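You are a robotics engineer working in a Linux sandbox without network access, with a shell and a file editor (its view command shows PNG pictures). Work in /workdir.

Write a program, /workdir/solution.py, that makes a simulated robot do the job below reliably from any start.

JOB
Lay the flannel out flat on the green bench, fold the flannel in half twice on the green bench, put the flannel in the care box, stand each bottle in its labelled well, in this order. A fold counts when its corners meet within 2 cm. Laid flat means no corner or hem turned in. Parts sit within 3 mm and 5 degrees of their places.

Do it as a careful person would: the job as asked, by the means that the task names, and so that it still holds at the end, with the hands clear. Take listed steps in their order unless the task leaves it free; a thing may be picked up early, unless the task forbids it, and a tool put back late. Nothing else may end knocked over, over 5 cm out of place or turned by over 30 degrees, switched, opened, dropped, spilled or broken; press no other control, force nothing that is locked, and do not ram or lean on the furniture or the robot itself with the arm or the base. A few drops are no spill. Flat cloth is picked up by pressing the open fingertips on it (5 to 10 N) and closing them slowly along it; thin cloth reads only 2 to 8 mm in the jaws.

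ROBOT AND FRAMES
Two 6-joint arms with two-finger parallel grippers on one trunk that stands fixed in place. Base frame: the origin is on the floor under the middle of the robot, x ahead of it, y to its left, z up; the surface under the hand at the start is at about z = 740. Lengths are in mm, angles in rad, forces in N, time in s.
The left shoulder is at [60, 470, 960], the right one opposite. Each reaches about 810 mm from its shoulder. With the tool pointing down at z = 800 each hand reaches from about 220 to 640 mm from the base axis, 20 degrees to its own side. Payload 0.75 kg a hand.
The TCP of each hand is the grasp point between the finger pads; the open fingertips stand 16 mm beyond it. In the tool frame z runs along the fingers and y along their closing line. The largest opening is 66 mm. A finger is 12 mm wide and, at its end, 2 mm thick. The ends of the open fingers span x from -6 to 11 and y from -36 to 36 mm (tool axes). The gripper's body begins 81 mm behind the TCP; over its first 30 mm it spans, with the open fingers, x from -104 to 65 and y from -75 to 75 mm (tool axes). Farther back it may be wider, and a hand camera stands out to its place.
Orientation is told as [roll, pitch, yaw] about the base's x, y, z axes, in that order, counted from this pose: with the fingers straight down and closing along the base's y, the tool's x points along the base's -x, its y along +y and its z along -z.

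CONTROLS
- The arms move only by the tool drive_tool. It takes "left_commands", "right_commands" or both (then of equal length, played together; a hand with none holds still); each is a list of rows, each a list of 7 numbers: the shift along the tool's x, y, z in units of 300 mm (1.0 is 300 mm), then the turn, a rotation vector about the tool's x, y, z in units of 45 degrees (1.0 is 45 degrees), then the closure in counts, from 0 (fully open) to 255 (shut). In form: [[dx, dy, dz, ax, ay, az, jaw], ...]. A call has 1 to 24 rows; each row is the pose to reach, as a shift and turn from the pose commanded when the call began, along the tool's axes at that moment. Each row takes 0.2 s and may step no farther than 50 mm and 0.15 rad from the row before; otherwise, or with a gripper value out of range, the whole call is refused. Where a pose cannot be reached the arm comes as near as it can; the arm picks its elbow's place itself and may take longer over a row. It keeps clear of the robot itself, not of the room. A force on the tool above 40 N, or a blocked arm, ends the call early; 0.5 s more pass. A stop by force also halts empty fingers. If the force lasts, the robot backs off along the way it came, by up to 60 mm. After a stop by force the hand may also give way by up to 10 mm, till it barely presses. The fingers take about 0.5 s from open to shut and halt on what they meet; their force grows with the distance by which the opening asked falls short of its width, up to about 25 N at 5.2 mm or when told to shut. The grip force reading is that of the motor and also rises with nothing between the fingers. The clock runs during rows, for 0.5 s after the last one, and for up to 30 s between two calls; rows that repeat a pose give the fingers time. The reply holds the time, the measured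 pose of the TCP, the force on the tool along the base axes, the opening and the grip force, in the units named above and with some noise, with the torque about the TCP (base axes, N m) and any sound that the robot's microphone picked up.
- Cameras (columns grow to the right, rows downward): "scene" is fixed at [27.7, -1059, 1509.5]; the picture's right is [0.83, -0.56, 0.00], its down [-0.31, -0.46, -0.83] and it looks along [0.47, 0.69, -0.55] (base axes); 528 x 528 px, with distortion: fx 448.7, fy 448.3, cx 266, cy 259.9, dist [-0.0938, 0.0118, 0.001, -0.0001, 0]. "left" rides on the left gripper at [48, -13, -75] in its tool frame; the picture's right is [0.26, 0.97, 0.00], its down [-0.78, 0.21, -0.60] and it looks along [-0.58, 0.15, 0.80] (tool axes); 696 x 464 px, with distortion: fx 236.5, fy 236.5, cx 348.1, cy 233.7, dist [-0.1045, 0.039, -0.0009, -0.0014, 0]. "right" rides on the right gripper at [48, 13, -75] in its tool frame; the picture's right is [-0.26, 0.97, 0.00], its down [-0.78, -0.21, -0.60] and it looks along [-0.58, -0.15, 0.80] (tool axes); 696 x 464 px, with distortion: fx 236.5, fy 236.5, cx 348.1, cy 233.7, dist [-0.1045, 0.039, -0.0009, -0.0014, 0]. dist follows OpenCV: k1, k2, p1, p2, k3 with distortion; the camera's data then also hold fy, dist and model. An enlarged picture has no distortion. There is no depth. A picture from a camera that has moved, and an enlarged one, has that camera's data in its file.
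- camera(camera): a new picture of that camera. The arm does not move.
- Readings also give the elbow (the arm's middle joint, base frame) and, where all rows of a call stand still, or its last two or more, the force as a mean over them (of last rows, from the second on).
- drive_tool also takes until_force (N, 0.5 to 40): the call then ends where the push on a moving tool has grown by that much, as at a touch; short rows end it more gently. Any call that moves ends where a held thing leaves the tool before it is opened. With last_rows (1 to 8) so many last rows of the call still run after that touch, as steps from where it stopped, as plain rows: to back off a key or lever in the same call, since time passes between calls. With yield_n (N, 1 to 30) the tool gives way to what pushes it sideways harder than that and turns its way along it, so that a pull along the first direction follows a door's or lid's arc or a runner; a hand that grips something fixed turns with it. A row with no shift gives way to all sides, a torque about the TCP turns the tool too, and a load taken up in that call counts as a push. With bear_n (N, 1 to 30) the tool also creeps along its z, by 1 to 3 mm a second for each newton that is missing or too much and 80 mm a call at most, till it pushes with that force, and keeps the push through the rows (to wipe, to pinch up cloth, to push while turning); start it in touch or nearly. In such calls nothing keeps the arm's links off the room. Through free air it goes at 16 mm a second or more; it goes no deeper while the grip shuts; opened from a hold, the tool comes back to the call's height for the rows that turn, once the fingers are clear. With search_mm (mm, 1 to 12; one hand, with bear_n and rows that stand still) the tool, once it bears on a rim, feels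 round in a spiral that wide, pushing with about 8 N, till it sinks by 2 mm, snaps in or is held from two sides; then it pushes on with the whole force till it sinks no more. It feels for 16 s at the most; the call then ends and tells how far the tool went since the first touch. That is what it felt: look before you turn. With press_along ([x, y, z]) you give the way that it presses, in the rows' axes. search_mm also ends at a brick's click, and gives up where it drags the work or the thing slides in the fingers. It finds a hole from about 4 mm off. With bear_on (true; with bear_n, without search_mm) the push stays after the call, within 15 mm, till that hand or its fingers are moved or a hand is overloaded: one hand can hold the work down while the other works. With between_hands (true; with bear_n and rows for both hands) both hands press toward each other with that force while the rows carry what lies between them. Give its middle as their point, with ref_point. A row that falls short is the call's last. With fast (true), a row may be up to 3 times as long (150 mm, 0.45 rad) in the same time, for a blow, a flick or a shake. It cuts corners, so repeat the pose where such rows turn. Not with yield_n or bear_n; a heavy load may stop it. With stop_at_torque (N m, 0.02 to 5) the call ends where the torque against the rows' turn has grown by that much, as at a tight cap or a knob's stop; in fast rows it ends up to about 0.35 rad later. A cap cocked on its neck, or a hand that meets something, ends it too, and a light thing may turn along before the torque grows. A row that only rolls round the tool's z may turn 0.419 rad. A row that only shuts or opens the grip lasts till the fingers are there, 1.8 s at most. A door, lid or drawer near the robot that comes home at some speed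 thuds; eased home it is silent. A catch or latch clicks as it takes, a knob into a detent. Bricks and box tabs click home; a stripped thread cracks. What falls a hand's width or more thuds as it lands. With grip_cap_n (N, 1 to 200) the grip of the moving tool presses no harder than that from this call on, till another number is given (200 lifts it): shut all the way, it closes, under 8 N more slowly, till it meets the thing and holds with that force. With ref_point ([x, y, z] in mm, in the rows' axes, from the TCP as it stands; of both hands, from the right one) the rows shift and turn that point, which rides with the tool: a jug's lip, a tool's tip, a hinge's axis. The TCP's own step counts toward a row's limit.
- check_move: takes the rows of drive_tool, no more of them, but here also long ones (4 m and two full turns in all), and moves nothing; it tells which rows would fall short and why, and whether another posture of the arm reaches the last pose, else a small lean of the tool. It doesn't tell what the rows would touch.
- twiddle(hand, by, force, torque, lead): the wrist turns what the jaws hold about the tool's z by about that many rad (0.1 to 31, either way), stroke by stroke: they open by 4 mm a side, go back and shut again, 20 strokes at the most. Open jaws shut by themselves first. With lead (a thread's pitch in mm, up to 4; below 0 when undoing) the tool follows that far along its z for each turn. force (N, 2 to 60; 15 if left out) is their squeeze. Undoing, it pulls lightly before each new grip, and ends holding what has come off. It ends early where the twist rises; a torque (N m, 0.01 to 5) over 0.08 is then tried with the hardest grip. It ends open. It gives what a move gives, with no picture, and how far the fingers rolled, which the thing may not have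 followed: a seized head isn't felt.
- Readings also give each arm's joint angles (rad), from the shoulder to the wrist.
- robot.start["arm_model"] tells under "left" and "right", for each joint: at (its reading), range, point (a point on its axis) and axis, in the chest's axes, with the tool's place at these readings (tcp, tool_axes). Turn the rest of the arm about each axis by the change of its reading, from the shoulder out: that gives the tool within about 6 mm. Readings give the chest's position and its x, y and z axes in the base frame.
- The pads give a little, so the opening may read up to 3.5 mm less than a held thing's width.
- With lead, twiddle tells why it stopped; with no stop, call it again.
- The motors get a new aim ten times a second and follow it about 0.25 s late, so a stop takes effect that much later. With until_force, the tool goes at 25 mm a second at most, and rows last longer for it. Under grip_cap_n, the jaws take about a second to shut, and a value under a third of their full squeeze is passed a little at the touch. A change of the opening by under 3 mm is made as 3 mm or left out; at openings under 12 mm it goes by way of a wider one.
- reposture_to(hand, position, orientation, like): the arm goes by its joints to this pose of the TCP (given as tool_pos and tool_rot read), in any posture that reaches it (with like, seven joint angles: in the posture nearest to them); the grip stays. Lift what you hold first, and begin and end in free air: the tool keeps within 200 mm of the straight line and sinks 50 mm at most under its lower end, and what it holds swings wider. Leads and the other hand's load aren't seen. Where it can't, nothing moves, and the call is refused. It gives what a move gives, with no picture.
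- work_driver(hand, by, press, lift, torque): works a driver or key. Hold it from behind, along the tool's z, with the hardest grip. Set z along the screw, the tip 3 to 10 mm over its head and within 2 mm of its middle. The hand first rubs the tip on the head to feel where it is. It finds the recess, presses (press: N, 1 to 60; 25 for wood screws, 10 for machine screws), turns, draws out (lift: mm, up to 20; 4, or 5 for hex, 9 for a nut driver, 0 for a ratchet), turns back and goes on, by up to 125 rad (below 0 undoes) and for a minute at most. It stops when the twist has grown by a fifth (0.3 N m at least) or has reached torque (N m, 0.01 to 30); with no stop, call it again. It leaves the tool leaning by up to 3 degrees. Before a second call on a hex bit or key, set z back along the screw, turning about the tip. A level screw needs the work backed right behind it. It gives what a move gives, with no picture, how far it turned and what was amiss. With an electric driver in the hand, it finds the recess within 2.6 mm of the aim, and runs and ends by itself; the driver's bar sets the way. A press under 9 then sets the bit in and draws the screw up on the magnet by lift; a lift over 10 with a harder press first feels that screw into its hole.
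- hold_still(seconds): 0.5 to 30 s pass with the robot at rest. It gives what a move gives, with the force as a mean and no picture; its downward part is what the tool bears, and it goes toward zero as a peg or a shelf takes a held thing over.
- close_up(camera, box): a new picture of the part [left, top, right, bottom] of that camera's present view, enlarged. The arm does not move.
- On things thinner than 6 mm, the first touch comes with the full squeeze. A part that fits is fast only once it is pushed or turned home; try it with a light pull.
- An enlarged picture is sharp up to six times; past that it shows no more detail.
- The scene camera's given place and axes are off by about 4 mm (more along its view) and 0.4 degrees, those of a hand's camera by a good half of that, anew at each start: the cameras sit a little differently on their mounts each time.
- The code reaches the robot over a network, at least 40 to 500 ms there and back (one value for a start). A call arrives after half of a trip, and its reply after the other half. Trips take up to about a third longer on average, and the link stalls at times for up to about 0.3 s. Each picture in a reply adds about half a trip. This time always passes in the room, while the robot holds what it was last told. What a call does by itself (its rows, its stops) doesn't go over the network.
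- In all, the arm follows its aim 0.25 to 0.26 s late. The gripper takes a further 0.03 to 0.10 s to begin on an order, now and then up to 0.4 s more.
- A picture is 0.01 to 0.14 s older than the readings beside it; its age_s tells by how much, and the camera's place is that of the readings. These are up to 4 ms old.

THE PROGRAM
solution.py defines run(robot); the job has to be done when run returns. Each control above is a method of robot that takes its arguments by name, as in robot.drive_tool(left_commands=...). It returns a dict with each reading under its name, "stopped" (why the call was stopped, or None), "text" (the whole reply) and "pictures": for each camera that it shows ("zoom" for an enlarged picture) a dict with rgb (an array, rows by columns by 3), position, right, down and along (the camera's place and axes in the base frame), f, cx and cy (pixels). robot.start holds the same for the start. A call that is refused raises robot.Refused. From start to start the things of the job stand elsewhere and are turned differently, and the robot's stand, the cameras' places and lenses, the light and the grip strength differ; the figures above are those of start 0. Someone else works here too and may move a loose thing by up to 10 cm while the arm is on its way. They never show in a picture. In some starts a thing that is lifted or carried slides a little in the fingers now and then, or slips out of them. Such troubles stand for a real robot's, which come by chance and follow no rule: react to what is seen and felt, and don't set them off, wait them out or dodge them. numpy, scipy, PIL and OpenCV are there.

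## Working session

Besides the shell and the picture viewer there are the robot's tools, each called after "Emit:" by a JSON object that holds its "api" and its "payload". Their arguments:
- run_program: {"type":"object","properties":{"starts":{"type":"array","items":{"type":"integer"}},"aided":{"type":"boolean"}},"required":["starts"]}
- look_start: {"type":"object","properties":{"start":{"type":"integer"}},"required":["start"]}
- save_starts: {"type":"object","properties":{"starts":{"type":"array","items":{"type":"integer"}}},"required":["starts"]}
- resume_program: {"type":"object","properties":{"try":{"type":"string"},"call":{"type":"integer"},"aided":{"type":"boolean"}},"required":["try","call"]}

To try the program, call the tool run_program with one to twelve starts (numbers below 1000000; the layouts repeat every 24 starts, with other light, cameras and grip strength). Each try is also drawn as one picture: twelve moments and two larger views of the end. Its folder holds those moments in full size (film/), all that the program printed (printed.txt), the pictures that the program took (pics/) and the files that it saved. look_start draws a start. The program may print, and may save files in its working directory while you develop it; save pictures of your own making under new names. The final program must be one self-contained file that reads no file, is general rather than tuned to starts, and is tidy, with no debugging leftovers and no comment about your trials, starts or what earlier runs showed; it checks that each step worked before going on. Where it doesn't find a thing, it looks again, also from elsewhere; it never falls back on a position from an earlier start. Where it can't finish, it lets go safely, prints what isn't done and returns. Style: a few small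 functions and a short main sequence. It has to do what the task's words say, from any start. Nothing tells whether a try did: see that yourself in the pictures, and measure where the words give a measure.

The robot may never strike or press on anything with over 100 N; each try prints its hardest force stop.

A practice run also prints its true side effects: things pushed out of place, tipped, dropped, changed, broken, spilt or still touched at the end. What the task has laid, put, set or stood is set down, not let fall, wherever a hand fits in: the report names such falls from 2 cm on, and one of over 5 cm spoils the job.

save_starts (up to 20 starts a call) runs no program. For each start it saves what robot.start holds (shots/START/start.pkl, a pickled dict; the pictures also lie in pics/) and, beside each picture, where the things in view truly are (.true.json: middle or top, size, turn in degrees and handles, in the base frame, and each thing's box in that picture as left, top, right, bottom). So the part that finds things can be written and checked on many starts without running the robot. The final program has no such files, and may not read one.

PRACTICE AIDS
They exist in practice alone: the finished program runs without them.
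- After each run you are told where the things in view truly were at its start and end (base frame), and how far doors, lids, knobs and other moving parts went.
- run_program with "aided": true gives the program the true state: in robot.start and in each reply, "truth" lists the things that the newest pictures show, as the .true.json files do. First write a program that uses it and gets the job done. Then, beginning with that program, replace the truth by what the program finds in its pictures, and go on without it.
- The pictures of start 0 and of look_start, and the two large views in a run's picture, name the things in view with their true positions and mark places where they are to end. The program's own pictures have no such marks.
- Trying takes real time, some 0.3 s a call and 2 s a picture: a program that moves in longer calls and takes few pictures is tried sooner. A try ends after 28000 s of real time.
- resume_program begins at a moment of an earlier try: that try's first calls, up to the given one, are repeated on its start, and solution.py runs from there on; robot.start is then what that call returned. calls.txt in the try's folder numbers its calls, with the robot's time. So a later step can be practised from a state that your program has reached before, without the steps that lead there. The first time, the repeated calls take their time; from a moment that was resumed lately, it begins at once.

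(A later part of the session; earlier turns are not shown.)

```bash
cd /workdir && cat src/bottles.py src/main.py
```

```text
# ---------------------------------------------------------------- seeing the bottles and the box

def greenness(rgb):
    return np.clip((rgb[..., 1] - np.maximum(rgb[..., 0], rgb[..., 2])) / (rgb[..., 1] + 15) / 0.15, 0, 1)


def likeness(view, name, feet, way=UP, sunk=False):
    """How much the picture looks like this bottle (0 to 1) with its foot at each of a grid of places."""
    radius, height, redness = BOTTLES[name]
    sight = view.position - feet
    near = radius * unit(sight - (sight @ way)[..., None] * way)
    body, label, cap = (view.from_above(feet + offset) for offset in (
        0.9 * near + (height - 24) * way if sunk else near + 12 * way, near + 48 * way, 0.6 * near + (height - 5) * way))
    tests = ((np.abs(np.log((body[..., 0] + 1) / (body[..., 1] + 1) / redness)) < 0.23) & (body[..., 1] > 2.1 * body[..., 2]),
             (label.min(-1) > 0.62 * label.max(-1)) & (label[..., 0] > np.maximum(0.88 * label[..., 1], 70)),
             (cap.max(-1) > 1) & (cap.max(-1) < 75) & ~is_green(cap))
    return np.prod([cv2.blur(test.astype(np.float32), (4, 4)) for test in tests], 0)


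def fit_bottle(view, name, guess, whole=True):
    """The place near a guess at which the outline of the bottle, or of its lower part, stands out best from the green."""
    radius, height, _ = BOTTLES[name]
    yaw = bearing(view.position - guess)
    rim = [(toward(yaw + a), radius - 1, 0.5) for a in np.linspace(-1.2, 1.2, 13)]
    rim += [(toward(yaw + side * 1.45), radius, z) for side in (-1, 1) for z in np.linspace(4, height - 30 if whole else 22, 9)]
    rim += [(-toward(yaw + a), 11, height) for a in np.linspace(-1, 1, 7) if whole]
    outer, inner = (np.array([(r + step) * way + z * UP for way, r, z in rim]) for step in (1.5, -1.5))
    for half, step in ((16, 2), (3, 0.25)):
        places = grid(guess, half, step).reshape(-1, 1, 3)
        contrast = (greenness(view.from_above(places + outer)) - greenness(view.from_above(places + inner))).mean(1)
        guess = places[contrast > contrast.max() - 0.02, 0].mean(0)
    return guess, contrast.max()


def find_bottles(rig, names):
    """Where these bottles stand on the bench; one that is seen nowhere is left out."""
    places = grid(rig.bench, BENCH_HALF - 10, 3)
    scores = dict.fromkeys(names, 0.0)
    for look, (x, y) in enumerate(((100, -300), (100, -30), (-100, -400), (100, 250), (-150, 0), (200, -450))):
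        point = at_height(rig.bench + [x, y], 0)
        for view in views_of(rig, point, ["right" if point[1] < 100 else "left"]):
            scores = {name: scores[name] + likeness(view, name, places) * (off_box(rig.box, places) > 5) for name in names}
        if look and all(score.max() > 0.9 for score in scores.values()):
            break
    return {name: places[np.unravel_index(score.argmax(), score.shape)]
            for name, score in scores.items() if score.max() > 0.5}


def find_box(rig):
    """Looks where the box stands now."""
    views = views_of(rig, on_box(rig.box, STILL), ["right"])
    for guess in (rig.box, rough_box(views[0], rig.bench)):
        box, rest = fit_borders(views, lambda view, box: (view, [part[-64:] for part in borders(rig.bench, box, view.position)]),
                                guess, vec(40, 40, 0.2), (20, 12, 6, 4, 3))
        if rest < 1.2:
            rig.box = box
            return views
    raise Trouble("the care box is not to be seen")


def find_well(view, box, name):
    """The middle of the mouth of the well that fits this bottle, and how clearly it shows (0 to 1)."""
    radius = BOTTLES[name][0] + 0.8
    points = on_box(box, grid(vec(0, WELLS), (108, 36), 0.5, STRIP - TOP))
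    red = view.from_above(points)[..., 0]
    light = np.clip(red / (np.percentile(red, 75) + 1) - 0.5, 0, 0.5) * 2
    off = norm(grid(STILL, 24, 0.5)[..., :2]) - radius
    ring = np.sign(off) * (np.abs(off) < 2.5)
    fit = cv2.filter2D(light, -1, ring / np.where(ring > 0, (ring > 0).sum(), (ring < 0).sum()))[40:-40, 40:-40]
    return points[40:-40, 40:-40][fit > fit.max() - 0.01].mean(0), fit.max()


def seated(rig):
    """The places of the bottles that stand in the wells."""
    views = [*find_box(rig), rig.look_at(on_box(rig.box, vec(0, WELLS, 50)), 130)]
    places = on_box(rig.box, grid(vec(0, WELLS), (90, 6), 1.5, 4 - TOP))
    scores = {name: sum(likeness(view, name, places, sunk=True) for view in views) for name in BOTTLES}
    return {name: places[np.unravel_index(score.argmax(), score.shape)] for name, score in scores.items()
            if score.max() > 0.5 and find_well(views[0], rig.box, name)[1] < 0.42}


# ---------------------------------------------------------------- handling the bottles

def around(point, others, tilts):
    """The best axes for the right hand to hold a bottle at this point, clear of other bottles."""
    options = []
    for spin in (0, 0.3, -0.3, 0.6, -0.6, 0.9, -0.9):
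        for tilt in tilts:
            axes = facing(bearing(point - SHOULDER["right"]) + spin, tilt)
            tip = point + TIP * axes[:, 2]
            middles, radii = balls("right", tip, axes)
            cover = np.vstack([tip + FINGER_BALLS[:, :3] @ axes.T, middles[2:]]), np.r_[FINGER_BALLS[:, 3], radii[2:]]
            room = min([room_between(cover, (other + np.outer([20, 50, 84], UP), 18)) for other in others], default=99)
            options.append((100 * tilt + 15 * abs(spin) + 4 * max(10 - room, 0) + 20 * overreach("right", tip, axes), axes))
    return min(options, key=lambda option: option[0])[1]


def pick(rig, name, foot, others):
    """Grips a bottle below its shoulder and notes where its foot is from the fingertips, in the tool's axes."""
    radius, height, _ = BOTTLES[name]
    axes = around(at_height(foot, height - 36), others, np.arange(0, 1.2, 0.04))
    rig.gap["right"] = OPEN
    for back in (110, 70):
        rig.move({"right": [(at_height(foot, height - 36) + back * (UP - 1.2 * axes[:, 2] * [1, 1, 0]), axes)]})
        foot, contrast = fit_bottle(rig.look("right"), name, foot)
        if contrast < 0.45:
            raise Trouble(f"the {name} bottle is no longer where it was")
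    tip = at_height(foot, height - 36) + TIP * axes[:, 2]
    rig.settle({"right": (tip + 62 * UP - 10 * axes[:, 2], axes)}, 2.5)
    rig.move({"right": [(tip - 10 * axes[:, 2], axes)]}, 25)
    rig.settle({"right": (tip, axes)})
    rig.drive({"right": [(STILL, STILL, gap) for gap in (54, 46, 40, 34, 28, 20, 0, 0)]}, may_stop=True)
    if abs(rig.opening("right") - 2 * radius + 1.5) > 4:
        raise Trouble(f"the fingers have missed the {name} bottle")
    seen, contrast = fit_bottle(rig.look("right"), name, foot, whole=False)
    tip, rig.gripped = rig.pose("right")
    rig.held = ((seen if contrast > 0.5 and norm(seen - foot) < 5 else foot) - tip) @ rig.gripped


def held_foot(rig):
    tip, axes = rig.pose("right")
    return tip + axes @ rig.held


def upright(rig, point, others):
    """The right hand's axes for standing the held bottle at this point."""
    axes = rig.gripped
    best = around(at_height(point, 60), others, [tilt_of(axes)])
    return turn(UP * (bearing(np.cross(best[:, 1], UP)) - bearing(np.cross(axes[:, 1], UP)))) @ axes


def with_foot(rig, point, height, axes):
    """The pose that has the held bottle's foot at this height above a point."""
    return at_height(point, height) - axes @ rig.held, axes


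def bring(rig, point, height, axes, others):
    """Carries the held bottle to above this point, over whatever is in the way."""
    start, now = held_foot(rig), rig.pose("right")[1]
    track = np.linspace(start, point, 20)
    over = max(height, 48 if off_box(rig.box, track).min() < 35 else 18)
    if any(norm((track - other)[:, :2]).min() < 75 for other in others):
        over, start = 145, start - 20 * level(start - SHOULDER["right"])
        rig.settle({"right": with_foot(rig, start, over, now)}, 6, 0.1)
    rig.move({"right": [with_foot(rig, start, over, now), with_foot(rig, point, over, axes)]}, 35, ease=3)
    rig.settle({"right": with_foot(rig, point, height, axes)}, 2.5)
    if rig.opening("right") < 20:
        raise Trouble("the bottle has slipped from the fingers")


def lower(rig, point, floor, axes):
    """Lets the held bottle down on a point by small steps till it bears on something; returns how far it is above the floor."""
    height = held_foot(rig)[2] - TOP
    for _ in range(30):
        rig.move({"right": [with_foot(rig, point if height > STRIP - 6 else held_foot(rig), height - 2.5, axes)]})
        before, height = height, held_foot(rig)[2] - TOP
        if height < floor + 0.5 or before - height < 1.2 and rig.reading["right_ft_force"][2] > 10:
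            break
    return height - floor


def leave(rig):
    """Opens the right hand and lifts it off a standing bottle."""
    width = rig.opening("right")
    rig.drive({"right": [(STILL, STILL, min(width + more, OPEN)) for more in (5, 12, 22)]}, may_stop=True)
    tip, axes = rig.pose("right")
    rig.move({"right": [(tip + 70 * UP - 10 * axes[:, 2], axes), leaned("right", tip + 120 * UP - 30 * axes[:, 2], axes)]}, 30)


def free_spot(rig, others):
    """A place beyond the box, away from the flannel's lane, that the right hand reaches well."""
    spots = grid(vec(rig.box[0] + 235, -480), (60, 130), 10).reshape(-1, 3)
    cost = norm(spots - at_height(SHOULDER["right"], 0)) + 0.3 * np.abs(spots[:, 1] + 450)
    cost += 1000 * (np.abs(spots[:, :2] - rig.bench) > BENCH_HALF - 35).any(1)
    return spots[(cost + sum(20 * np.maximum(85 - norm(spots - other), 0) for other in others)).argmin()]


def set_aside(rig, others):
    """Stands the held bottle on a free part of the bench."""
    spot = free_spot(rig, others)
    axes = upright(rig, spot, others)
    bring(rig, spot, 10, axes, others)
    lower(rig, spot, 0, axes)
    leave(rig)


def stand_in_well(rig, name, well, others):
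    """Looks at the held bottle's well from close by and lets the bottle down into it."""
    axes = upright(rig, well, others)
    beside = 54 * level(axes[:, 1]) - 110 * math.sin(tilt_of(axes)) * level(axes[:, 2])
    for off in (0, 1.5, -1.5):
        bring(rig, well + beside, 48, axes, others)
        well, clearness = find_well(rig.look("right"), rig.box, name)
        if clearness < 0.38:
            raise Trouble(f"the well for the {name} bottle is not to be seen")
        aim = well + off * np.cross(UP, level(axes[:, 1]))
        rig.move({"right": [with_foot(rig, aim, 46, axes)]})
        rig.settle({"right": with_foot(rig, aim, 36, axes)}, 1.0)
        if lower(rig, aim, 4, axes) < 11:
            return leave(rig)
    raise Trouble(f"the {name} bottle does not go into its well")


def move_bottle(rig, feet, names, others, into_well):
    """Takes the nearest of the named bottles and stands it aside or, if it is near enough, in its well."""
    name = min(names, key=lambda name: norm(feet[name] - SHOULDER["right"]))
    others = [*others, *(foot for other, foot in feet.items() if other != name)]
    try:
        if into_well and norm((feet[name] - SHOULDER["right"])[:2]) < 622:
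            well = find_well(views_of(rig, on_box(rig.box, vec(-60, WELLS, 0)), ["right"])[0], rig.box, name)[0]
            pick(rig, name, feet[name], others)
            stand_in_well(rig, name, well, others)
        else:
            pick(rig, name, feet[name], others)
            set_aside(rig, others)
    except Trouble:
        if rig.gap["right"] == 0 and rig.opening("right") > 20 and rig.held is not None:
            set_aside(rig, others)
        else:
            leave(rig)
    rig.held = None


def clear_lane(rig):
    """Stands the bottles aside that are where the flannel and the hands have to go."""
    for _ in range(6):
        feet = find_bottles(rig, BOTTLES)
        names = [name for name, foot in feet.items() if foot[1] > lane(rig) - 310 or foot[0] < rig.box[0] + 145]
        if not names:
            return
        move_bottle(rig, feet, names, [], False)


def place_bottles(rig):
    """Stands each bottle in its well."""
    for _ in range(10):
        wells = seated(rig)
        if len(wells) == len(BOTTLES):
            return
        feet = find_bottles(rig, [name for name in BOTTLES if name not in wells])
        if not feet:
            break
        move_bottle(rig, feet, feet, wells.values(), True)
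    raise Trouble("not every bottle is seen standing in its well")


# ---------------------------------------------------------------- the job

def get_bearings(rig):
    """Finds the bench, the box and the arms' errors, with the hands elsewhere at each new look."""
    for choice in range(3):
        try:
            park(rig, choice=choice)
            find_bench(rig)
            for hand in HANDS:
                calibrate(rig, hand)
            return
        except Trouble as trouble:
            reason = trouble
    raise Trouble(reason)


def run(robot):
    rig = Rig(robot)
    try:
        get_bearings(rig)
    except Trouble as trouble:
        return print("Nothing is done:", trouble)
    for step in (put_away, place_bottles, park):
        try:
            step(rig)
        except Trouble as trouble:
            print("Not done:", trouble)
```

```bash
cd /workdir && cat src/fold.py
```

```text
# ---------------------------------------------------------------- folding the flannel and putting it away

def edgewise(lean, nod=0.3, yaw=0.0):
    """Tool axes with one finger above the other: the fingers lean by lean toward the left and by nod ahead."""
    return turn(UP * yaw) @ turn(AHEAD * lean) @ facing(0, nod)


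def upward(axes):
    """The way from the lower fingertip to the upper one."""
    return axes[:, 1] * np.sign(axes[2, 1])


def by_lower(point, height, axes, gap):
    """The pose that has the lower fingertip at this height above a point."""
    return at_height(point, height) + gap / 2 * upward(axes), axes


def clamp(rig, hand, least, share=0.3):
    """Shuts the fingers on layers at least this thick, the hand sinking by a share of their travel."""
    gap, way = rig.gap[hand], upward(rig.pose(hand)[1])
    rig.drive({hand: [(-share * (gap - g) * way, STILL, g) for g in [*np.linspace(gap, 0, 12), 0.0, 0.0]]}, may_stop=True)
    if rig.opening(hand) < least:
        raise Trouble("the fingers have missed a layer of the flannel")


def side_grip(sheet, close, hand):
    """The pose for pinching this hand's side hem halfway between its ends, placed by a close look."""
    corners, hem = close.corners(), slice(2, 4) if hand == "left" else slice(2)
    inward = SIDE[hand] * level(corners[:2].mean(0) - corners[2:].mean(0))
    ahead = SIDE[hand] * np.cross(UP, inward)
    shift = (sheet.ends() - sheet.corners())[hem].mean(0) @ ahead + 2.5 - 1.5 * SIDE[hand]
    return corners[hem].mean(0) + shift * ahead + 14 * inward, facing(bearing(inward), 0.5)


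def first_fold(rig, sheet, length):
    """Lifts the flannel by the middles of its side hems and lays it down doubled; the hands keep hold of the fold."""
    rough = {hand: side_grip(sheet, sheet, hand) for hand in HANDS}
    rig.move({hand: [(at_height(point, 130) + SIDE[hand] * 50 * LEFT, axes)] for hand, (point, axes) in rough.items()})
    poses = {hand: side_grip(sheet, Sheet(rig, [rig.look(hand)], sheet), hand) for hand in HANDS}
    if max(norm(poses[hand][0] - rough[hand][0]) for hand in HANDS) > 16:
        raise Trouble("the flannel is no longer where it was")
    if not pinch(rig, poses, 44):
        raise Trouble("the fingers do not get hold of the side hems")
    across = poses["left"][0] - poses["right"][0]
    middle, half, hang = (rig.tip("left") + rig.tip("right")) / 2, norm(across) / 2 + 1.5, length / 2 - 19
    end = vec(max(325, near_edge(rig) + 35), max(lane(rig), 30), 0)

    def station(point, height, lean=0.0, way=LEFT):
        return {hand: leaned(hand, at_height(point + SIDE[hand] * half * way, height),
                             turn(-lean * LEFT) @ facing(bearing(-SIDE[hand] * way), 0.5)) for hand in HANDS}

    carry(rig, [station(middle, 40, 0, level(across)), station(middle, hang + 50, 0, level(across)),
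                station(end + 215 * AHEAD, hang + 45, 0.3)], 22)
    rig.settle(station(end + 215 * AHEAD, hang + 20, 0.3), 2, 0.1)
    rig.play([station(end + x * AHEAD, hang + z, 0.3) for x, z in ((145, 6), (60, -45), (45, -60), (45, -60))], fast=True)
    carry(rig, [station(end, 22)], 18)


def take_end(rig):
    """The right hand holds the fold up, while the left one slides from it along the strip's end and takes both layers."""
    end = at_height(rig.tip("left"), 0)
    release(rig, ["right"], 36)
    rise(rig, ["right"], 90)

    def pinching(x, y, height):
        return end + vec(x, y, height), facing(-math.pi / 2, 0.7)

    def astride(x, y, height):
        return leaned("right", end + vec(x, y, height), facing(math.pi / 2, 0.7))

    def at_hem(x, y, height, swing=0.8, lean=-1.1):
        return end + vec(x, y, height), turn(swing * LEFT) @ edgewise(lean, 0.4)

    rig.gap["right"] = 50
    rig.move({"left": [pinching(8, -4, 55)]}, 12)
    rig.move({"right": [astride(6, -100, 110)]})
    rig.move({"right": [astride(6, -50, 44)], "left": [pinching(8, -4, 55)]}, 15)
    rig.settle({"right": astride(6, -50, 44), "left": pinching(8, -4, 55)}, 3, 0.05)
    clamp(rig, "right", 1.0, 0.0)
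    release(rig, ["left"], 36)
    rig.move({"left": [pinching(8, 56, 105)]}, 20)
    rig.gap["left"] = OPEN
    rig.move({"left": [at_hem(20, 100, 75)]})
    rig.move({"right": [astride(20, -50, 70)], "left": [at_hem(20, 60, 55)]}, 12)
    rig.settle({"right": astride(20, -50, 70), "left": at_hem(20, 50, 55)}, 3, 0.05)
    rig.move({"left": [at_hem(20, -18, 55)]}, 12)
    rig.move({"left": [at_hem(45, -22, 44, 0.6), at_hem(ALONG, -23, 43, 0.35)]}, 10, may_stop=True)
    clamp(rig, "left", 1.0)
    rig.move({"left": [at_hem(ALONG - 2, -15, 32, 0, -0.95)], "right": [astride(-4, -50, 34)]}, 10)
    release(rig, ["right"], 36)
    rig.move({"right": [astride(-4, -90, 100)]})


def second_fold(rig, width):
    """Draws the strip out straight and turns the end that the left hand holds over onto the other end."""
    start = vec(rig.tip("left")[0] + 8, 335, TOP)
    rig.move({"right": [watching("right", start - 200 * LEFT)]})
    rig.move({"left": [(start + 32 * UP, edgewise(-0.9))]}, 20, ease=5)
    corners = Sheet(rig, views_of(rig, start - 170 * LEFT, ["right"])).corners()
    way, start = level(corners[:2].mean(0) - corners[2:].mean(0)), rig.tip("left")
    travel = 2 * (corners[:2].mean(0) - start) @ way - width - 4

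    def pose(along, height, lean):
        return leaned("left", at_height(start + along * way, height), edgewise(lean, yaw=bearing(way) + math.pi / 2))

    rig.move({"left": [pose(14, 58, -0.4), pose(47, 72, 0.15), pose(89, 68, 0.45), pose(124, 66, 0.5),
                       pose(travel - 70, 66, 0.5), pose(travel - 5, 45, 0.5)]}, 14, ease=3)
    rig.settle({"left": pose(travel, 24, 0.5)}, 2, 0.1)
    release(rig, ["left"], 26)
    rig.move({"left": [pose(travel + 35, 45, 0.45), pose(travel + 35, 120, 0.4)]}, 12)


def from_overhead(rig, hand, point, boxed=False):
    """The folded flannel at about this place, as this hand's camera shows it between the open fingers."""
    rise(rig, HANDS)
    rig.gap[hand] = OPEN
    rig.move({hand: [(at_height(point - vec(40, SIDE[hand] * 43, 0), 300), facing(0))],
              OTHER[hand]: [parked(rig, OTHER[hand])]})
    return Sheet(rig, [rig.look_close(hand, grid(point, 140, 280).reshape(-1, 3))], height=9 if boxed else 5, boxed=boxed)


def unevenness(stack, size):
    """How much the stack is larger than a quarter of the flannel, lacks of its corners and shows of hems inside them."""
    corners = stack.corners()
    points = grid(stack.middle, 100, 1, 10)
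    shade = np.log(cv2.GaussianBlur(stack.views[-1].from_above(points)[..., :2].sum(-1), (0, 0), 1) + 20)
    depth = np.min([(points - a) @ np.cross(UP, unit(b - a)) for a, b in zip(corners, np.roll(corners, -1, 0))], 0)
    hems = (np.hypot(*np.gradient(shade))[depth > 24] > 0.045).sum()
    return vec((sides(corners) - np.tile(size, 2) / 2).max(), stack.missing(corners).max(), hems)


def check_folds(stack, size):
    if (unevenness(stack, size) > [20, 24, 150]).any():
        raise Trouble("the flannel is not folded evenly")


def spread(view, corner, outward):
    """How far the top layer's corner, which the shadows of its hems show, lies from the corners that stand out under it."""
    points = grid(corner - 15 * outward, 50, 0.5, 4)
    rgb = view.from_above(points)
    cloth = largest_part(opened(is_orange(rgb, view.gain), 2))
    shade = np.log(cv2.GaussianBlur(rgb[..., :2].sum(-1), (0, 0), 1) + 20)
    grooves = cv2.GaussianBlur(cv2.morphologyEx(shade, cv2.MORPH_BLACKHAT, disc(4)), (0, 0), 1) > 0.028
    _, parts, sizes, _ = cv2.connectedComponentsWithStats(grooves.astype(np.uint8))
    top = points[largest_part(opened(cloth & ~(grooves & (sizes[:, 2:4].max(1) > 24)[parts]), 11))]
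    if len(top) == 0:
        raise Trouble("the open corner of the folded flannel is not to be seen")
    ways = turn(np.outer([-0.6, 0, 0.6], UP)) @ outward
    return norm(points[cloth][(points[cloth] @ ways.T).argmax(0)] - top[(top @ outward).argmax()] - 4 * outward).max()


def check_corners(rig, hand, stack, back, limit):
    """Looks at the stack's four corners from so far outside them; they must lie within this limit of each other."""
    corners = stack.corners()
    outward, rig.gap[hand] = level(corners[3] - corners[1]), OPEN
    rig.move({hand: [(at_height(corners[3] + back * outward, height), facing(bearing(-outward), 0.1)) for height in (180, 85)]})
    if spread(rig.look_close(hand, grid(corners[3] - 15 * outward, 50, 100).reshape(-1, 3)), corners[3], outward) > limit:
        raise Trouble("the corners of the folded flannel do not meet")


def fold(rig, sheet, size):
    """Folds the flat flannel in half twice and returns the shape of the stack."""
    first_fold(rig, sheet, size[0])
    take_end(rig)
    second_fold(rig, size[1])
    stack = from_overhead(rig, "left", rig.tip("left") + 85 * LEFT)
    check_folds(stack, size)
    return stack


def press(rig, hand, point, axes):
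    """Stands the open fingertips on the stack."""
    stand(rig, {hand: (point, axes)}, OPEN, 19)
    rig.bear({hand: [(STILL, STILL, OPEN)] * 10}, 4)


def turn_round(rig, stack):
    """Turns the stack on the bench, so that its last fold faces the box."""
    corners = stack.corners()
    yaw = bearing(stack.middle - SHOULDER["left"]) + math.pi / 2
    angle = math.pi + bearing(corners[1] + corners[2] - corners[0] - corners[3])
    press(rig, "left", corners.mean(0), facing(yaw))
    tip = rig.tip("left")
    for shares in np.arange(1, 33).reshape(2, 16) / 32:
        rig.play([{"left": (tip + 40 * share * AHEAD, facing(yaw - angle * share))} for share in shares],
                 may_stop=True, bear_n=4, press_along=[0, 0, 1])
    rise(rig, ["left"])


def press_corner(rig, stack):
    """Presses the stack's open corner down, where the upper layers tend to curl."""
    corners = stack.corners()
    outward = level(corners[3] - corners[1])
    stand(rig, {"left": (corners[3] - 18 * outward, facing(bearing(-outward)))}, 0.0, 26)
    rig.bear({"left": [(STILL, STILL, 0.0)] * 16}, 6)
    rise(rig, ["left"])


def take_fold(rig, stack):
    """The left hand puckers the stack's fold into an arch, and the right one reaches under it and takes all layers."""
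    corners = stack.corners()
    edge, inward = corners[:2].mean(0), np.cross(UP, level(corners[1] - corners[0]))
    yaw = bearing(inward) - math.pi / 2
    axes, rig.gap["right"] = edgewise(0.95, 0, yaw), 50
    rig.move({"right": [by_lower(edge - 60 * inward, 120, axes, 50), by_lower(edge - 25 * inward, 25, axes, 50)]})
    rig.settle({"right": by_lower(edge - 20 * inward, 8, axes, 50)})
    press(rig, "left", edge + 32 * inward, facing(bearing(-inward), 0.6))
    rig.bear({"left": [(STILL, STILL, gap) for gap in (62, 58, 54, 50, 46, 46, 46)]}, 5)
    rig.bear({"right": [(STILL, STILL, 50)] * 10}, 2)
    rig.bear({"right": [(along * inward, STILL, 50) for along in np.linspace(2, 42, 20)]}, 2)
    clamp(rig, "right", 2.5)
    rig.gap["left"] = OPEN
    rig.move({"left": [(at_height(edge + 120 * inward, 120), rig.pose("left")[1]), watching("left", on_box(rig.box, STILL))]})
    rig.move({"right": [(at_height(rig.tip("right") - 30 * inward, 32), edgewise(0.78, 0, yaw))]}, 22, ease=3)


def put_in_box(rig):
    """Draws the stack that the right hand holds over the box's wall and lays it down inside."""
    def pose(y, height, lean):
        return leaned("right", on_box(rig.box, vec(0, y, height)), edgewise(lean, 0, rig.box[2]))

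    rig.move({"right": [pose(200, 45, 0.75), pose(150, 64, 0.85)]}, 22, ease=5)
    rig.move({"right": [pose(70, 62, 0.95), pose(10, 55, 0.9), pose(-27, 45, 0.85), pose(-47, 24, 0.8)]}, 14, ease=5)
    release(rig, ["right"], 28)
    rig.move({"right": [pose(-84, 58, 0.8), pose(-94, 130, 0.4)]}, 12)


def take_out(rig):
    """Draws the flannel out of the box onto the bench, if it is in there."""
    try:
        stack = from_overhead(rig, "right", on_box(rig.box, STILL), boxed=True)
    except Trouble:
        return
    inner = stack.inside[off_box(rig.box, stack.inside) < -50]
    if len(inner) > 500 and pinch(rig, {"right": reaching("right", inner.mean(0))}, 44):
        rise(rig, ["right"], 260)
        trail(rig, "right")
    rise(rig, ["right"])


def stow(rig, point, size, limit):
    """Puts the stack that lies about here in the box, if its corners meet, and checks how it lies there."""
    stack = from_overhead(rig, "left", point)
    press_corner(rig, stack)
    check_corners(rig, "left", stack, 55, limit)
    find_box(rig)
    take_fold(rig, from_overhead(rig, "left", stack.middle))
    put_in_box(rig)
    find_box(rig)
    stack = from_overhead(rig, "right", on_box(rig.box, STILL), boxed=True)
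    if off_box(rig.box, stack.outline).max() > 3:
        raise Trouble("the flannel hangs over the box's wall")
    check_folds(stack, size)
    check_corners(rig, "right", stack, 15, limit)


def put_away(rig):
    """Lays the flannel flat, folds it and puts it in the box; after a mishap, it begins again."""
    for attempt in range(ATTEMPTS):
        try:
            if attempt:
                find_box(rig)
                take_out(rig)
            clear_lane(rig)
            sheet = flatten(rig)
            size = sides(sheet.corners()).reshape(2, 2).mean(0)
            stack = fold(rig, sheet, size)
            turn_round(rig, stack)
            return stow(rig, stack.middle + 40 * AHEAD, size, MEET - MARGIN / (1 + attempt))
        except Trouble as trouble:
            reason = trouble
            put_down(rig)
    raise Trouble(f"the flannel does not lie neatly folded in the box ({reason})")
```

```bash
cd /workdir && cat src/cloth.py; cat b.sh f.sh x.sh; cat dev/w3.py
```

```text
# ---------------------------------------------------------------- seeing the flannel

class Sheet:
    """The flannel's shape on the bench, or in the box, as several views show it together."""
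    CELL = 1.5

    def __init__(self, rig, views, earlier=None, height=1, boxed=False):
        self.views, self.points = views, grid(rig.bench, BENCH_HALF - 3, self.CELL, height)
        self.room = off_box(rig.box, self.points)
        pictures = [view.from_above(self.points) for view in views]
        green = np.any([is_green(rgb) for rgb in pictures], 0)
        shown = np.any([is_orange(rgb, view.gain) for rgb, view in zip(pictures, views)], 0)
        orange = (shown if earlier is None else shown | earlier.mask) & ~green & (self.room < 30 if boxed else self.room > 14)
        orange = cv2.morphologyEx(orange.astype(np.uint8), cv2.MORPH_CLOSE, np.ones((3, 3)))
        orange = cv2.morphologyEx(orange, cv2.MORPH_OPEN, np.ones((3, 3)))
        contours = cv2.findContours(orange, cv2.RETR_EXTERNAL, cv2.CHAIN_APPROX_NONE)[0]
        contour = max(contours, key=cv2.contourArea, default=np.zeros((1, 1, 2), int))
        filled = cv2.drawContours(np.zeros_like(orange), [contour], 0, 1, -1)
        self.mask, self.body = filled > 0, self.points[cv2.morphologyEx(filled, cv2.MORPH_OPEN, np.ones((11, 11))) > 0]
        if len(self.body) * self.CELL ** 2 < 2500:
            raise Trouble("the flannel is not to be seen")
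        self.area = self.mask.sum() * self.CELL ** 2
        self.inside = self.points[self.mask]
        self.raised = self.points[shown & ~self.mask]  # what stands above the bench shows beside its own place
        self.middle = self.inside.mean(0)
        cells = contour[:, 0, 1], contour[:, 0, 0]
        self.outline = self.points[cells]
        self.clear = cv2.dilate(green.astype(np.uint8), np.ones((9, 9)))[cells] > 0

    def angles(self, cells):
        """The inner angle at each point of the outline, between the points so many cells to either side."""
        before, after = (np.roll(self.outline, k, 0) - self.outline for k in (cells, -cells))
        return np.arctan2(np.cross(after, before)[:, 2], (before * after).sum(1)) % math.tau

    def bulk(self, point):
        """How much the cloth near a point stands up from the bench (0 to 1)."""
        return (norm(self.raised - point) < 40).sum() * self.CELL ** 2 / (math.pi * 40 ** 2)

    def tips(self):
        """Points that stand out: for each its place, the way out and how much it looks like a corner (0 to 1)."""
        angles = np.array([self.angles(cells) for cells in (10, 20, 32)])
        sharp = angles[1]
        peaks = (sharp < 2.5) & np.all([sharp <= np.roll(sharp, k) for k in range(-14, 15)], 0)
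        outward = unit(2 * self.outline - np.roll(self.outline, 20, 0) - np.roll(self.outline, -20, 0))
        square = np.exp(-(((angles - 1.64) / 0.33) ** 2).mean(0)) * self.clear
        return [(self.outline[k], outward[k], square[k] * (0.5 + 0.5 * math.exp(-self.bulk(self.outline[k]) / 0.08)))
                for k in np.flatnonzero(peaks & self.clear)]

    def same_tip(self, point, outward):
        """The tip that another look showed at about this place."""
        near = self.outline[norm(self.outline - point) < 45]
        if len(near) == 0:
            raise Trouble("the flannel is no longer where it was")
        return near[(near @ outward).argmax()]

    def grip_near(self, point, yaw, gap, margin):
        """The place nearest to a point at which both open fingertips stand on the cloth, clear of the box."""
        depth = cv2.distanceTransform(self.mask.astype(np.uint8), cv2.DIST_L2, 5) * self.CELL
        places = self.inside[norm(self.inside - point) < 90]
        ends = [a * toward(yaw) + b * toward(yaw + math.pi / 2) for a in (-5, 5) for b in (-gap / 2, 0, gap / 2)]
        cells = np.round((places[:, None] + ends - self.points[0, 0])[..., :2] / self.CELL).astype(int)
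        cells = np.clip(cells, 0, np.array(depth.shape) - 1)
        short = np.maximum(margin - depth[cells[..., 0], cells[..., 1]], 0).sum(1)
        cramped = np.maximum(32 - self.room[cells[..., 0], cells[..., 1]], 0).max(1)
        return places[(norm(places - point) + 4 * short + 3 * cramped).argmin()]

    def corners(self):
        """Where the four straight sides of the outline meet: near right, far right, far left, near left."""
        corners = np.c_[cv2.boxPoints(cv2.minAreaRect(self.body[:, :2].astype(np.float32))), [TOP] * 4]
        corners = np.array(sorted(corners, key=lambda corner: bearing(corner - self.middle)))
        for window in (25, 12, 8):
            lines = []
            for a, b in zip(corners, np.roll(corners, -1, 0)):
                along = (self.outline - a) @ unit(b - a) / norm(b - a)
                off = (self.outline - a) @ np.cross(UP, unit(b - a))
                side = self.outline[(along > 0.08) & (along < 0.92) & (np.abs(off) < window)]
                side = side if len(side) >= 10 else np.array([a, b])
                lines.append(cv2.fitLine(side[:, :2].astype(np.float32), cv2.DIST_HUBER, 0, 0.01, 0.01).ravel())
            corners = np.array([at_height(p[2:] + p[:2] * np.linalg.lstsq(np.c_[p[:2], -q[:2]], q[2:] - p[2:])[0][0], 0)
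                                for p, q in zip(lines[-1:] + lines, lines)])
        return corners

    def ends(self):
        """The cloth's outermost points toward those corners."""
        return self.outline[(self.outline @ unit(self.corners() - self.middle).T).argmax(0)]

    def missing(self, corners):
        """How far each of these corners lies from the cloth."""
        return norm(self.outline[:, None] - corners).min(0)


def sides(corners):
    return norm(np.roll(corners, -1, 0) - corners)


def lane(rig, half=CLOTH / 2):
    """The y along which the flannel, reaching so far to either side, is worked: between the arms and clear of the box."""
    return max(15.0, on_box(rig.box, BOX_CORNERS)[:, 1].max() + 42 + max(half, CLOTH / 2))


def near_edge(rig):
    return rig.bench[0] - BENCH_HALF[0]


def watching(hand, point):
    """A pose well above the bench from which the hand's camera sees around this point."""
    way = (point - SHOULDER[hand]) * [1, 1, 0]
    reach = np.clip(norm(way) - 290, 240, 330)
    tilt = np.clip(math.atan2(norm(way) - reach, 330) - 0.25, -0.1, 0.65)
    return at_height(SHOULDER[hand] + reach * unit(way), 330), facing(bearing(way), tilt)


def views_of(rig, point, hands=HANDS):
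    """Pictures of a place by the scene camera and by these empty hands."""
    rise(rig, hands)
    for hand in hands:
        rig.unwind(hand)
        rig.gap[hand] = OPEN
    rig.move({hand: [watching(hand, point)] for hand in hands})
    return [rig.look(hand) for hand in hands] + [rig.look_at(point, 330)]


def survey(rig, point):
    """The flannel, looked for at this place first and then all over the bench."""
    for place in (point, at_height(rig.bench + [-150, 300], 0), at_height(rig.bench - [150, 200], 0)):
        views = views_of(rig, place)
        try:
            sheet = Sheet(rig, views)
        except Trouble:
            continue
        return sheet if norm(sheet.middle - place) < 130 else Sheet(rig, views_of(rig, sheet.middle))
    raise Trouble("the flannel is not to be seen")


# ---------------------------------------------------------------- handling the flannel

def rise(rig, hands, height=130):
    low = {hand: rig.pose(hand) for hand in hands if rig.tip(hand)[2] < TOP + height - 20}
    if low:
        rig.move({hand: [leaned(hand, tip + (TOP + height - tip[2]) * unit(UP - 0.5 * axes[:, 2]), axes)]
                  for hand, (tip, axes) in low.items()})


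def holds(rig, hand):
    return rig.gap[hand] == 0 and 0.6 < rig.opening(hand) < 15


def pinch(rig, poses, gap, follow=STILL):
    """Presses the open fingertips on the cloth and closes them along it, the hands following one finger."""
    stand(rig, poses, gap)
    gaps = [gap] * 10 + [*np.linspace(gap, 0, 12)] + [0.0] * 2
    if rig.bear({hand: [(follow * (gap - g) / 2, STILL, g) for g in gaps] for hand in poses}, 6):
        rig.drive({hand: [(STILL, STILL, 0.0)] * 3 for hand in poses}, may_stop=True)
    return all(holds(rig, hand) for hand in poses)


def release(rig, hands, gap=30.0):
    rig.drive({hand: [(STILL, STILL, g) for g in np.linspace(4, gap, 5)] for hand in hands}, may_stop=True)


def let_go(rig, hands):
    release(rig, hands)
    rise(rig, hands)


def iron(rig, ways, wait=10):
    """Presses the shut fingertips on the cloth and opens them, the hands following the finger that goes this way."""
    gaps = [0.0] * wait + [*np.linspace(4, 60, 14)]
    lines = {hand: level(rig.pose(hand)[1][:, 1]) for hand in ways}
    rig.bear({hand: [(lines[hand] * (lines[hand] @ way) * gap / 2, STILL, gap) for gap in gaps]
              for hand, way in ways.items()}, 4)
    if min(rig.opening(hand) for hand in ways) < 25:
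        release(rig, ways)
    rise(rig, ways)


def take(rig, sheet, hand, point, outward, inset, axes):
    """Pinches the cloth by one of its tips, or this far off it, after a close look."""
    for gap, margin in ((38, 4), (52, 7)):
        rig.gap[hand] = OPEN
        rig.move({hand: [(at_height(point + inset - 25 * outward, 0) + 120 * unit(UP - axes[:, 2]), axes)]})
        sheet = Sheet(rig, [rig.look(hand)], sheet)
        point = sheet.same_tip(point, outward)
        yaw = bearing(np.cross(axes[:, 1], UP))
        place = sheet.grip_near(point + inset, yaw, gap, margin)
        axes = min((facing(yaw, tilt_of(axes) + more) for more in np.arange(0, 0.3, 0.03)),
                   key=lambda option: overreach(hand, place, option))
        if pinch(rig, {hand: (place, axes)}, gap, 0.8 * axes[:, 1] * (unit(place - point) @ axes[:, 1])):
            return
        let_go(rig, [hand])
    raise Trouble("the fingers do not get hold of the flannel")


def pinch_poses(hand, point, yaw):
    """Ways to stand both fingertips on the bench at a point, each with how poor it is; yaw is the one wished for."""
    options = []
    for twist in (0, 0.4, -0.4, 0.8, -0.8, 1.2, -1.2, 1.57, -1.57):
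        tilts = [tilt for tilt in np.arange(0, 0.85, 0.05) if reaches(hand, at_height(point, -5), facing(yaw + twist, tilt))]
        if abs(yaw + twist - bearing(point - SHOULDER[hand])) < 2.0:
            for tilt in {*tilts[:1], *[tilt for tilt in tilts if tilt > 0.44][:1]}:
                pose = point, facing(yaw + twist, tilt)
                options.append((14 * abs(twist) + 15 * tilt + 100 * max(tilt - 0.6, 0), balls(hand, *pose), pose[1]))
    return options


def grips(hand, point, outward, yaw, inset=STILL):
    """The like for pinching a tip, each with what take() needs."""
    return [(cost, cover, (point, outward, inset, axes))
            for cost, cover, axes in pinch_poses(hand, point + inset - 25 * outward, yaw)]


def best_grips(lefts, rights):
    """The least poor of these ways for both hands, and how poor it is."""
    best = np.inf, None
    for a in sorted(lefts, key=lambda way: way[0]):
        for b in rights:
            if a[0] + b[0] < best[0] and (room := room_between(a[1], b[1])) > 20:
                best = min(best, (a[0] + b[0] + 2 * max(45 - room, 0), {"left": a[2], "right": b[2]}),
                           key=lambda option: option[0])
    return best


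def choose_pair(sheet, laid):
    """Two tips, most likely neighbouring corners and not the two that were just laid, with the way to take each."""
    best, tips = (-2.0, None), sheet.tips()
    for left in tips:
        for right in tips:
            apart, yaw = norm(left[0] - right[0]), bearing(np.cross(left[0] - right[0], UP))
            if 170 < apart < (350 if sheet.area > 55000 else 450) and abs(yaw) < 1.9:
                cost, pair = best_grips(grips("left", *left[:2], yaw), grips("right", *right[:2], yaw))
                score = 1.5 * (left[2] + right[2]) - abs(apart - CLOTH) / 90 - (cost + 10 * abs(yaw)) / 70
                score -= 1.5 * (len(laid) > 0 and norm(laid - [left[0], right[0]]).max() < 60)
                best = max(best, (score, pair), key=lambda option: option[0])
    return best[1]


def hem_pair(sheet, far, inset):
    """The ways to take the near or the far hem, this far from its corners."""
    corners = sheet.corners()[[2, 1] if far else [3, 0]]
    along, ways = unit(corners[0] - corners[1]), []
    for hand, corner in zip(HANDS, corners):
        outward, shift = unit(corner - sheet.middle), -SIDE[hand] * inset * along
        tip = sheet.same_tip(corner, outward)
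        ways.append(grips(hand, tip, outward, bearing(np.cross(along, UP)), shift + corner - tip if inset else STILL))
    return best_grips(*ways)[1]


def trail(rig, hand):
    """Lets the flannel hang from one hand and draws it out on the bench toward the other arm."""
    end = vec(max(410, near_edge(rig) + 140), -SIDE[hand] * 45, 0)
    way = SIDE[hand] * LEFT * (1 if hand == "left" else 0.4)
    tip = rig.tip(hand)
    track = [at_height((tip + end + 200 * way) / 2, max(tip[2] - TOP, 200)), at_height(end + 420 * way, 410)]
    rig.move({hand: [reaching(hand, point) for point in track]}, 32, ease=5)
    track = [at_height(end + along * way, height) for along, height in ((370, 360), (190, 180), (0, 18))]
    rig.move({hand: [reaching(hand, point) for point in track]}, 32, ease=5)
    iron(rig, {hand: STILL})


def take_one(rig, sheet, hands, merit):
    """Takes the tip of the greatest merit with one of these hands and returns that hand."""
    options = [(merit(*tip) - cost + 30 * (hand == "left"), hand, grip) for tip in sheet.tips() for hand in hands
               for cost, _, grip in grips(hand, *tip[:2], bearing(tip[0] - SHOULDER[hand]))]
    if not options:
        raise Trouble("the flannel is out of reach")
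    _, hand, grip = max(options, key=lambda option: option[0])
    take(rig, sheet, hand, *grip)
    return hand


def fetch(rig, sheet, stuck):
    """With one hand, draws the flannel to where both reach it or, if it is there, trails it out by its likeliest corner."""
    shift = vec(max(400, near_edge(rig) + 120), 110, sheet.middle[2]) - sheet.middle
    if stuck or norm(shift) < 60 or sheet.area > 45000:
        return trail(rig, take_one(rig, sheet, HANDS, lambda tip, _, square: 30 * square + 0.3 * norm(tip - sheet.middle)))
    hand = take_one(rig, sheet, HANDS, lambda tip, *_: (tip - sheet.middle) @ unit(shift))
    start = rig.tip(hand)
    end = start + shift + 20 * unit(shift)
    rig.move({hand: [reaching(hand, at_height(*place)) for place in ((start, 26), (end, 26), (end, 18))]}, 20, ease=5)
    iron(rig, {hand: 0.6 * unit(shift)})


def draw_near(rig, sheet):
    """Pulls the flannel's right side nearer, as far as the bench allows, till its far corner is in reach; returns its shape."""
    far, near = (sheet.outline[(sheet.outline @ vec(x, -0.7, 0)).argmax()] for x in (1, -1))
    pull = min(1.3 * (norm((far - SHOULDER["right"])[:2]) - 625), near[0] - near_edge(rig) - 12, near[0] - NEAR + 25)
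    if pull < 25:
        return sheet
    stand(rig, {"right": reaching("right", sheet.grip_near(near + vec(70, 30, 0), 0, 10, 15))}, 0.0)
    rig.bear({"right": [((pull + 5) * share * vec(-1, 0.2, 0), STILL, 0.0) for share in [0] * 9 + [*np.linspace(0, 1, 15)]]}, 4)
    return survey(rig, sheet.middle)


def span(rig):
    return norm(rig.tip("left") - rig.tip("right"))


def holding(middle, half, twists, lean=0.3):
    """Poses with the hands to either side of middle, each twisted as it took the cloth, and room between them."""
    yaw = bearing(np.cross(half, UP))
    while True:
        poses = {hand: leaned(hand, middle + SIDE[hand] * half,
                              turn(-SIDE[hand] * lean * toward(yaw)) @ facing(yaw + twists[hand])) for hand in HANDS}
        lean += 0.1
        if room_between(*(balls(hand, *poses[hand]) for hand in HANDS)) > 30 or lean > 0.9:
            return poses


def squared(poses):
    """The like poses in which each hand's two fingertips are level, if the arms have room for them."""
    level_poses = {}
    for hand, (tip, axes) in poses.items():
        options = pinch_poses(hand, tip, bearing(np.cross(axes[:, 1], UP)))
        level_poses[hand] = tip, min(options, key=lambda option: option[0])[2] if options else axes
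    return level_poses if room_between(*(balls(hand, *level_poses[hand]) for hand in HANDS)) > 15 else poses


def carry(rig, stations, step=30.0):
    rig.move({hand: [poses[hand] for poses in stations] for hand in HANDS}, step, ease=5)


def stretch(rig, poses):
    """Moves the hands apart till the cloth between them holds them back."""
    for step in range(18):
        before = span(rig)
        rig.move({hand: [(rig.tip(hand) + SIDE[hand] * 7 * LEFT, poses[hand][1])] for hand in HANDS})
        if step > 1 and span(rig) - before < 10.5:
            break


def land(rig, back):
    """Sets the held corners down sliding back and inward, which brings them under the outer fingers, and irons them out."""
    rig.move({hand: [(at_height(rig.tip(hand) + 15 * back - 14 * SIDE[hand] * LEFT, 6), rig.pose(hand)[1])] for hand in HANDS},
             6, may_stop=True)
    shares = np.linspace(-0.4, 1, 15).clip(0)
    rig.bear({hand: [(share * (14 * SIDE[hand] * LEFT - 26 * back), STILL, 0.0) for share in shares] for hand in HANDS}, 4)
    iron(rig, {hand: 0.6 * SIDE[hand] * LEFT for hand in HANDS}, 1)


def lay(rig, sheet, turn_over):
    """Lifts the flannel between the hands, pulls it taut and draws it out on the bench; returns where they let go."""
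    left, right = rig.tip("left"), rig.tip("right")
    middle, half = (left + right) / 2, (left - right) * [0.5, 0.5, 0]
    ahead = level(np.cross(half, UP))
    twists = {hand: turn_between(facing(bearing(ahead)), facing(bearing(-rig.pose(hand)[1][:, 0])))[2] for hand in HANDS}
    high, width = vec(470, lane(rig), TOP + 335), norm(half) - 13
    carry(rig, [holding(at_height(middle, 60), half, twists, 0.1),
                holding(at_height((middle + high) / 2, 240), width * level(level(half) + LEFT), twists),
                holding(high, width * LEFT, twists)])
    stretch(rig, holding(high, width * LEFT, twists))
    half, near = (span(rig) / 2 - 2) * LEFT, max(NEAR + 5, near_edge(rig) + 45)
    outward = span(rig) > CLOTH or ((middle - sheet.middle) @ ahead > 0) != turn_over
    start, end = (230, max(595, near + 268)) if outward else (near + 375, near)

    def station(share, height, lean=0.3):
        return holding(vec(start + share * (end - start), lane(rig, half[1] + 5 + 40 * turn_over), TOP + height), half, twists, lean)

    carry(rig, [station(0, 320)], 25)
    carry(rig, [station(0.2, 275), station(0.62, 125, 0.2), station(0.88, 50, 0.1), squared(station(1, 20, 0))], 28)
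    laid = np.array([rig.tip(hand) for hand in HANDS])
    if turn_over:
        let_go(rig, HANDS)
    else:
        land(rig, unit((start - end) * AHEAD))
    return laid


def put_down(rig):
    """After a mishap: brings whatever the hands still hold down to the bench and lets go."""
    for _ in range(3):
        holders = [hand for hand in HANDS if holds(rig, hand)]
        try:
            if len(holders) == 1 and rig.tip(holders[0])[2] > TOP + 100:
                rig.grip({*HANDS} - {*holders}, OPEN)
                park(rig, {*HANDS} - {*holders})
                trail(rig, holders[0])
            elif holders:
                shift = AHEAD * (near_edge(rig) + 170 - rig.tip(holders[0])[0]) * (rig.tip(holders[0])[2] > TOP + 100)
                rig.move({hand: [leaned(hand, tip, rig.pose(hand)[1])
                                 for tip in (rig.tip(hand) + shift, at_height(rig.tip(hand) + shift, 25))]
                          for hand in holders}, 30)
            return let_go(rig, HANDS)
        except Trouble:
            continue


def stand(rig, poses, gap, height=13):
    """Brings the fingertips to just above these points of the bench."""
    rig.gap.update({hand: gap for hand in poses})
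    low = {hand: (at_height(point, height + 11 * math.sin(tilt_of(axes))) - 2 * level(point - SHOULDER[hand]), axes)
           for hand, (point, axes) in poses.items()}  # pressing spreads an arm a little
    rig.move({hand: [(tip + 60 * UP, axes), (tip + 8 * UP, axes)] for hand, (tip, axes) in low.items()})
    rig.settle(low, 2.0, 0.015)


def sweep(rig, corner, way):
    """Pins the cloth with one fingertip while the other, held a little higher, strokes a corner outward."""
    options = [(cost + 100 * abs(axes[:, 0] @ way), hand, axes) for hand in HANDS for side in (-1, 1)
               for cost, _, axes in pinch_poses(hand, corner - 25 * way, bearing(side * np.cross(UP, way)))
               if abs(axes[:, 1] @ way) > 0.9]
    if options:
        _, hand, axes = min(options, key=lambda option: option[0])
        way, heel = unit(axes[:, 1] * (axes[:, 1] @ way)), 8 * math.sin(tilt_of(axes)) * level(axes[:, 2])
        stand(rig, {hand: (corner - 66 * way + heel, turn(0.05 * np.cross(way, UP)) @ axes)}, 0.0)
        rows = [(STILL, STILL, 0.0)] * 7 + [(way * lead, STILL, 0.0) for lead in (4, 7)]
        rig.bear({hand: rows + [(way * (7 + gap / 2), STILL, gap) for gap in [*np.linspace(4, OPEN, 13), OPEN, OPEN]]}, 4)
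        rise(rig, [hand])
        rig.move({hand: [watching(hand, corner)]})


def flaws(sheet):
    """The numbers of the corners that are turned in or stand up."""
    corners = sheet.corners()
    bulks = np.array([sheet.bulk(point) for point in corners])
    return {*np.flatnonzero((sheet.missing(corners) > 11.5) | (bulks > 0.25))}


def shortfalls(sheet):
    """How much each side lacks of its length, from end to end."""
    lengths = sides(sheet.ends())
    return min((np.tile(size, 2) - lengths for size in (SIZE, SIZE[::-1])), key=norm)


def shake_out(rig, sheet, pair, turn_over=False):
    """Lays the flannel by this pair of grips and returns where the hands let go."""
    for hand in HANDS:
        take(rig, sheet, hand, *pair[hand])
    return lay(rig, sheet, turn_over)


def smooth(rig, sheet, numbers=range(4)):
    """Strokes these corners outward, if they are turned in, or along a side that they leave too short."""
    corners, short, bad = sheet.corners(), shortfalls(sheet), flaws(sheet)
    lags = corners - sheet.outline[norm(sheet.outline[:, None] - corners).argmin(0)]
    for k in numbers:
        ways = unit(corners[k] - corners[[k - 1, k - 3]])
        if k in bad and (ways @ lags[k]).min() > 0.4 * norm(lags[k]):
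            sweep(rig, corners[k], unit(ways.sum(0)))
            continue
        for way, across, side, other in zip(ways, ways[::-1], (k - 1, k), (k - 1, k - 3)):
            if short[side] > 11 and (lags[k] + lags[other]) @ way > -2:
                sweep(rig, corners[k] - 10 * across, way)


def turn_out(rig, sheet, pair, far):
    """Turns the flannel over by the near or the far hem, strokes out the other hem's corners and lays it by those."""
    laid = shake_out(rig, sheet, pair, turn_over=True)
    sheet = survey(rig, vec(450, lane(rig), TOP))
    if sheet.area < 68000:
        return laid
    if bad := flaws(sheet) & HEMS[far]:
        smooth(rig, sheet, bad)
        sheet = survey(rig, sheet.middle)
    pair = hem_pair(sheet, far, 0)
    return shake_out(rig, sheet, pair) if pair else laid


def lay_again(rig, sheet, held_far, thorough):
    """Lays a nearly flat flannel anew: by the hem with the better corners, else the shorter one, or by way of its other face."""
    missing, short = sheet.missing(sheet.corners()), shortfalls(sheet)
    if flaws(sheet):
        far = missing[[1, 2]].max() < missing[[0, 3]].max()
    else:
        far = held_far if thorough else short[1] > short[3]
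    sheet = draw_near(rig, sheet) if far else sheet
    if thorough and (pair := hem_pair(sheet, far, 40)):
        return turn_out(rig, sheet, pair, far)
    if pair := hem_pair(sheet, far, 0) or hem_pair(sheet, not far, 0) or choose_pair(sheet, []):
        return shake_out(rig, sheet, pair)
    raise Trouble("the flannel is out of reach")


def is_flat(sheet, smoothed):
    """Whether no corner or hem is turned in; a soft wave that smoothing has left may shorten one side a little more."""
    wavy = smoothed and sheet.missing(sheet.corners()).max() < 8
    return not flaws(sheet) and (np.sort(shortfalls(sheet))[-2:] < [14, 19 if wavy else 14]).all()


def flatten(rig):
    """Shakes the flannel out and smooths it till it lies flat, and returns its shape."""
    place, areas, laid, held_far, relays, smoothed = vec(450, lane(rig) + 120, TOP), [], [], False, 0, []
    for _ in range(ROUNDS):
        sheet = survey(rig, place)
        place, short, missing = vec(450, lane(rig), TOP), shortfalls(sheet).max(), sheet.missing(sheet.corners()).max()
        if is_flat(sheet, smoothed):
            return sheet
        try:
            if short < 40 and missing < 40 and len(smoothed) < 2 and all(short + missing < before - 6 for before in smoothed):
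                smoothed.append(short + missing)
                smooth(rig, sheet)
                continue
            stubborn, areas, smoothed = smoothed and missing > 14, [*areas, sheet.area], []
            if sheet.area > 80000 and missing < 45 and relays < 4:
                areas, relays = [], relays + 1
                laid = lay_again(rig, sheet, held_far, stubborn or relays % 2 == 0)
            else:
                stuck = relays >= 4 or len(areas) > 3 and max(areas[-3:]) < 1.05 * areas[-4]
                sheet = draw_near(rig, sheet) if sheet.area > 58000 and not (stuck or held_far) else sheet
                if stuck or not (pair := choose_pair(sheet, laid)):
                    areas, laid, relays = [], [], 0
                    fetch(rig, sheet, stuck)
                    continue
                laid = shake_out(rig, sheet, pair)
            held_far = laid[0, 0] > 450
        except Trouble:
            put_down(rig)
    raise Trouble("the flannel does not come to lie flat")
#!/bin/bash
cd /workdir; cat src/core.py $(for f in "${@:1:$#-1}"; do echo src/$f.py; done) src/dbg.py dev/${@: -1}.py > solution.py; python3 -m py_compile solution.py
#!/bin/bash
# the final program
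cd /workdir; cat src/core.py src/cloth.py src/bottles.py src/fold.py src/main.py > solution.py; python3 -m py_compile solution.py
#!/bin/bash
# ./x.sh gN first-batch-number
cd /workdir; (cat dev/gl.py dev/$1.py; python3 dev/cal.py ${2:-067}) > dev/x.py; ./b.sh $(cat dev/parts) x
LIMIT=2900
class Abort(Exception): pass
def _lim(*a,**k):
    if time.time()-SPY.t0>LIMIT: raise Abort()
wrap('survey',None,_lim)
def _cl(rig,h,*a):
    if a==(2.5,): v=rig.look(h); u=v.project(rig.tip(h)).astype(int); dump(v.rgb[max(u[1]-170,0):u[1]+130,max(u[0]-200,0):u[0]+200],'in')
wrap('clamp',None,_cl)
wrap('press_corner',None,lambda rig,s: say('unpressed',(own()[:,2]-TOP).round(),meet()))
def run(robot):
    rig=begin(robot); get_bearings(rig)
    try: put_away(rig); say('AWAY',meet())
    except (Trouble,Abort): pass
    try: place_bottles(rig); say('BOTTLES')
    except Trouble: pass
    park(rig); snap(rig,'end',on_box(rig.box,vec(0,-20,30)),190)
```

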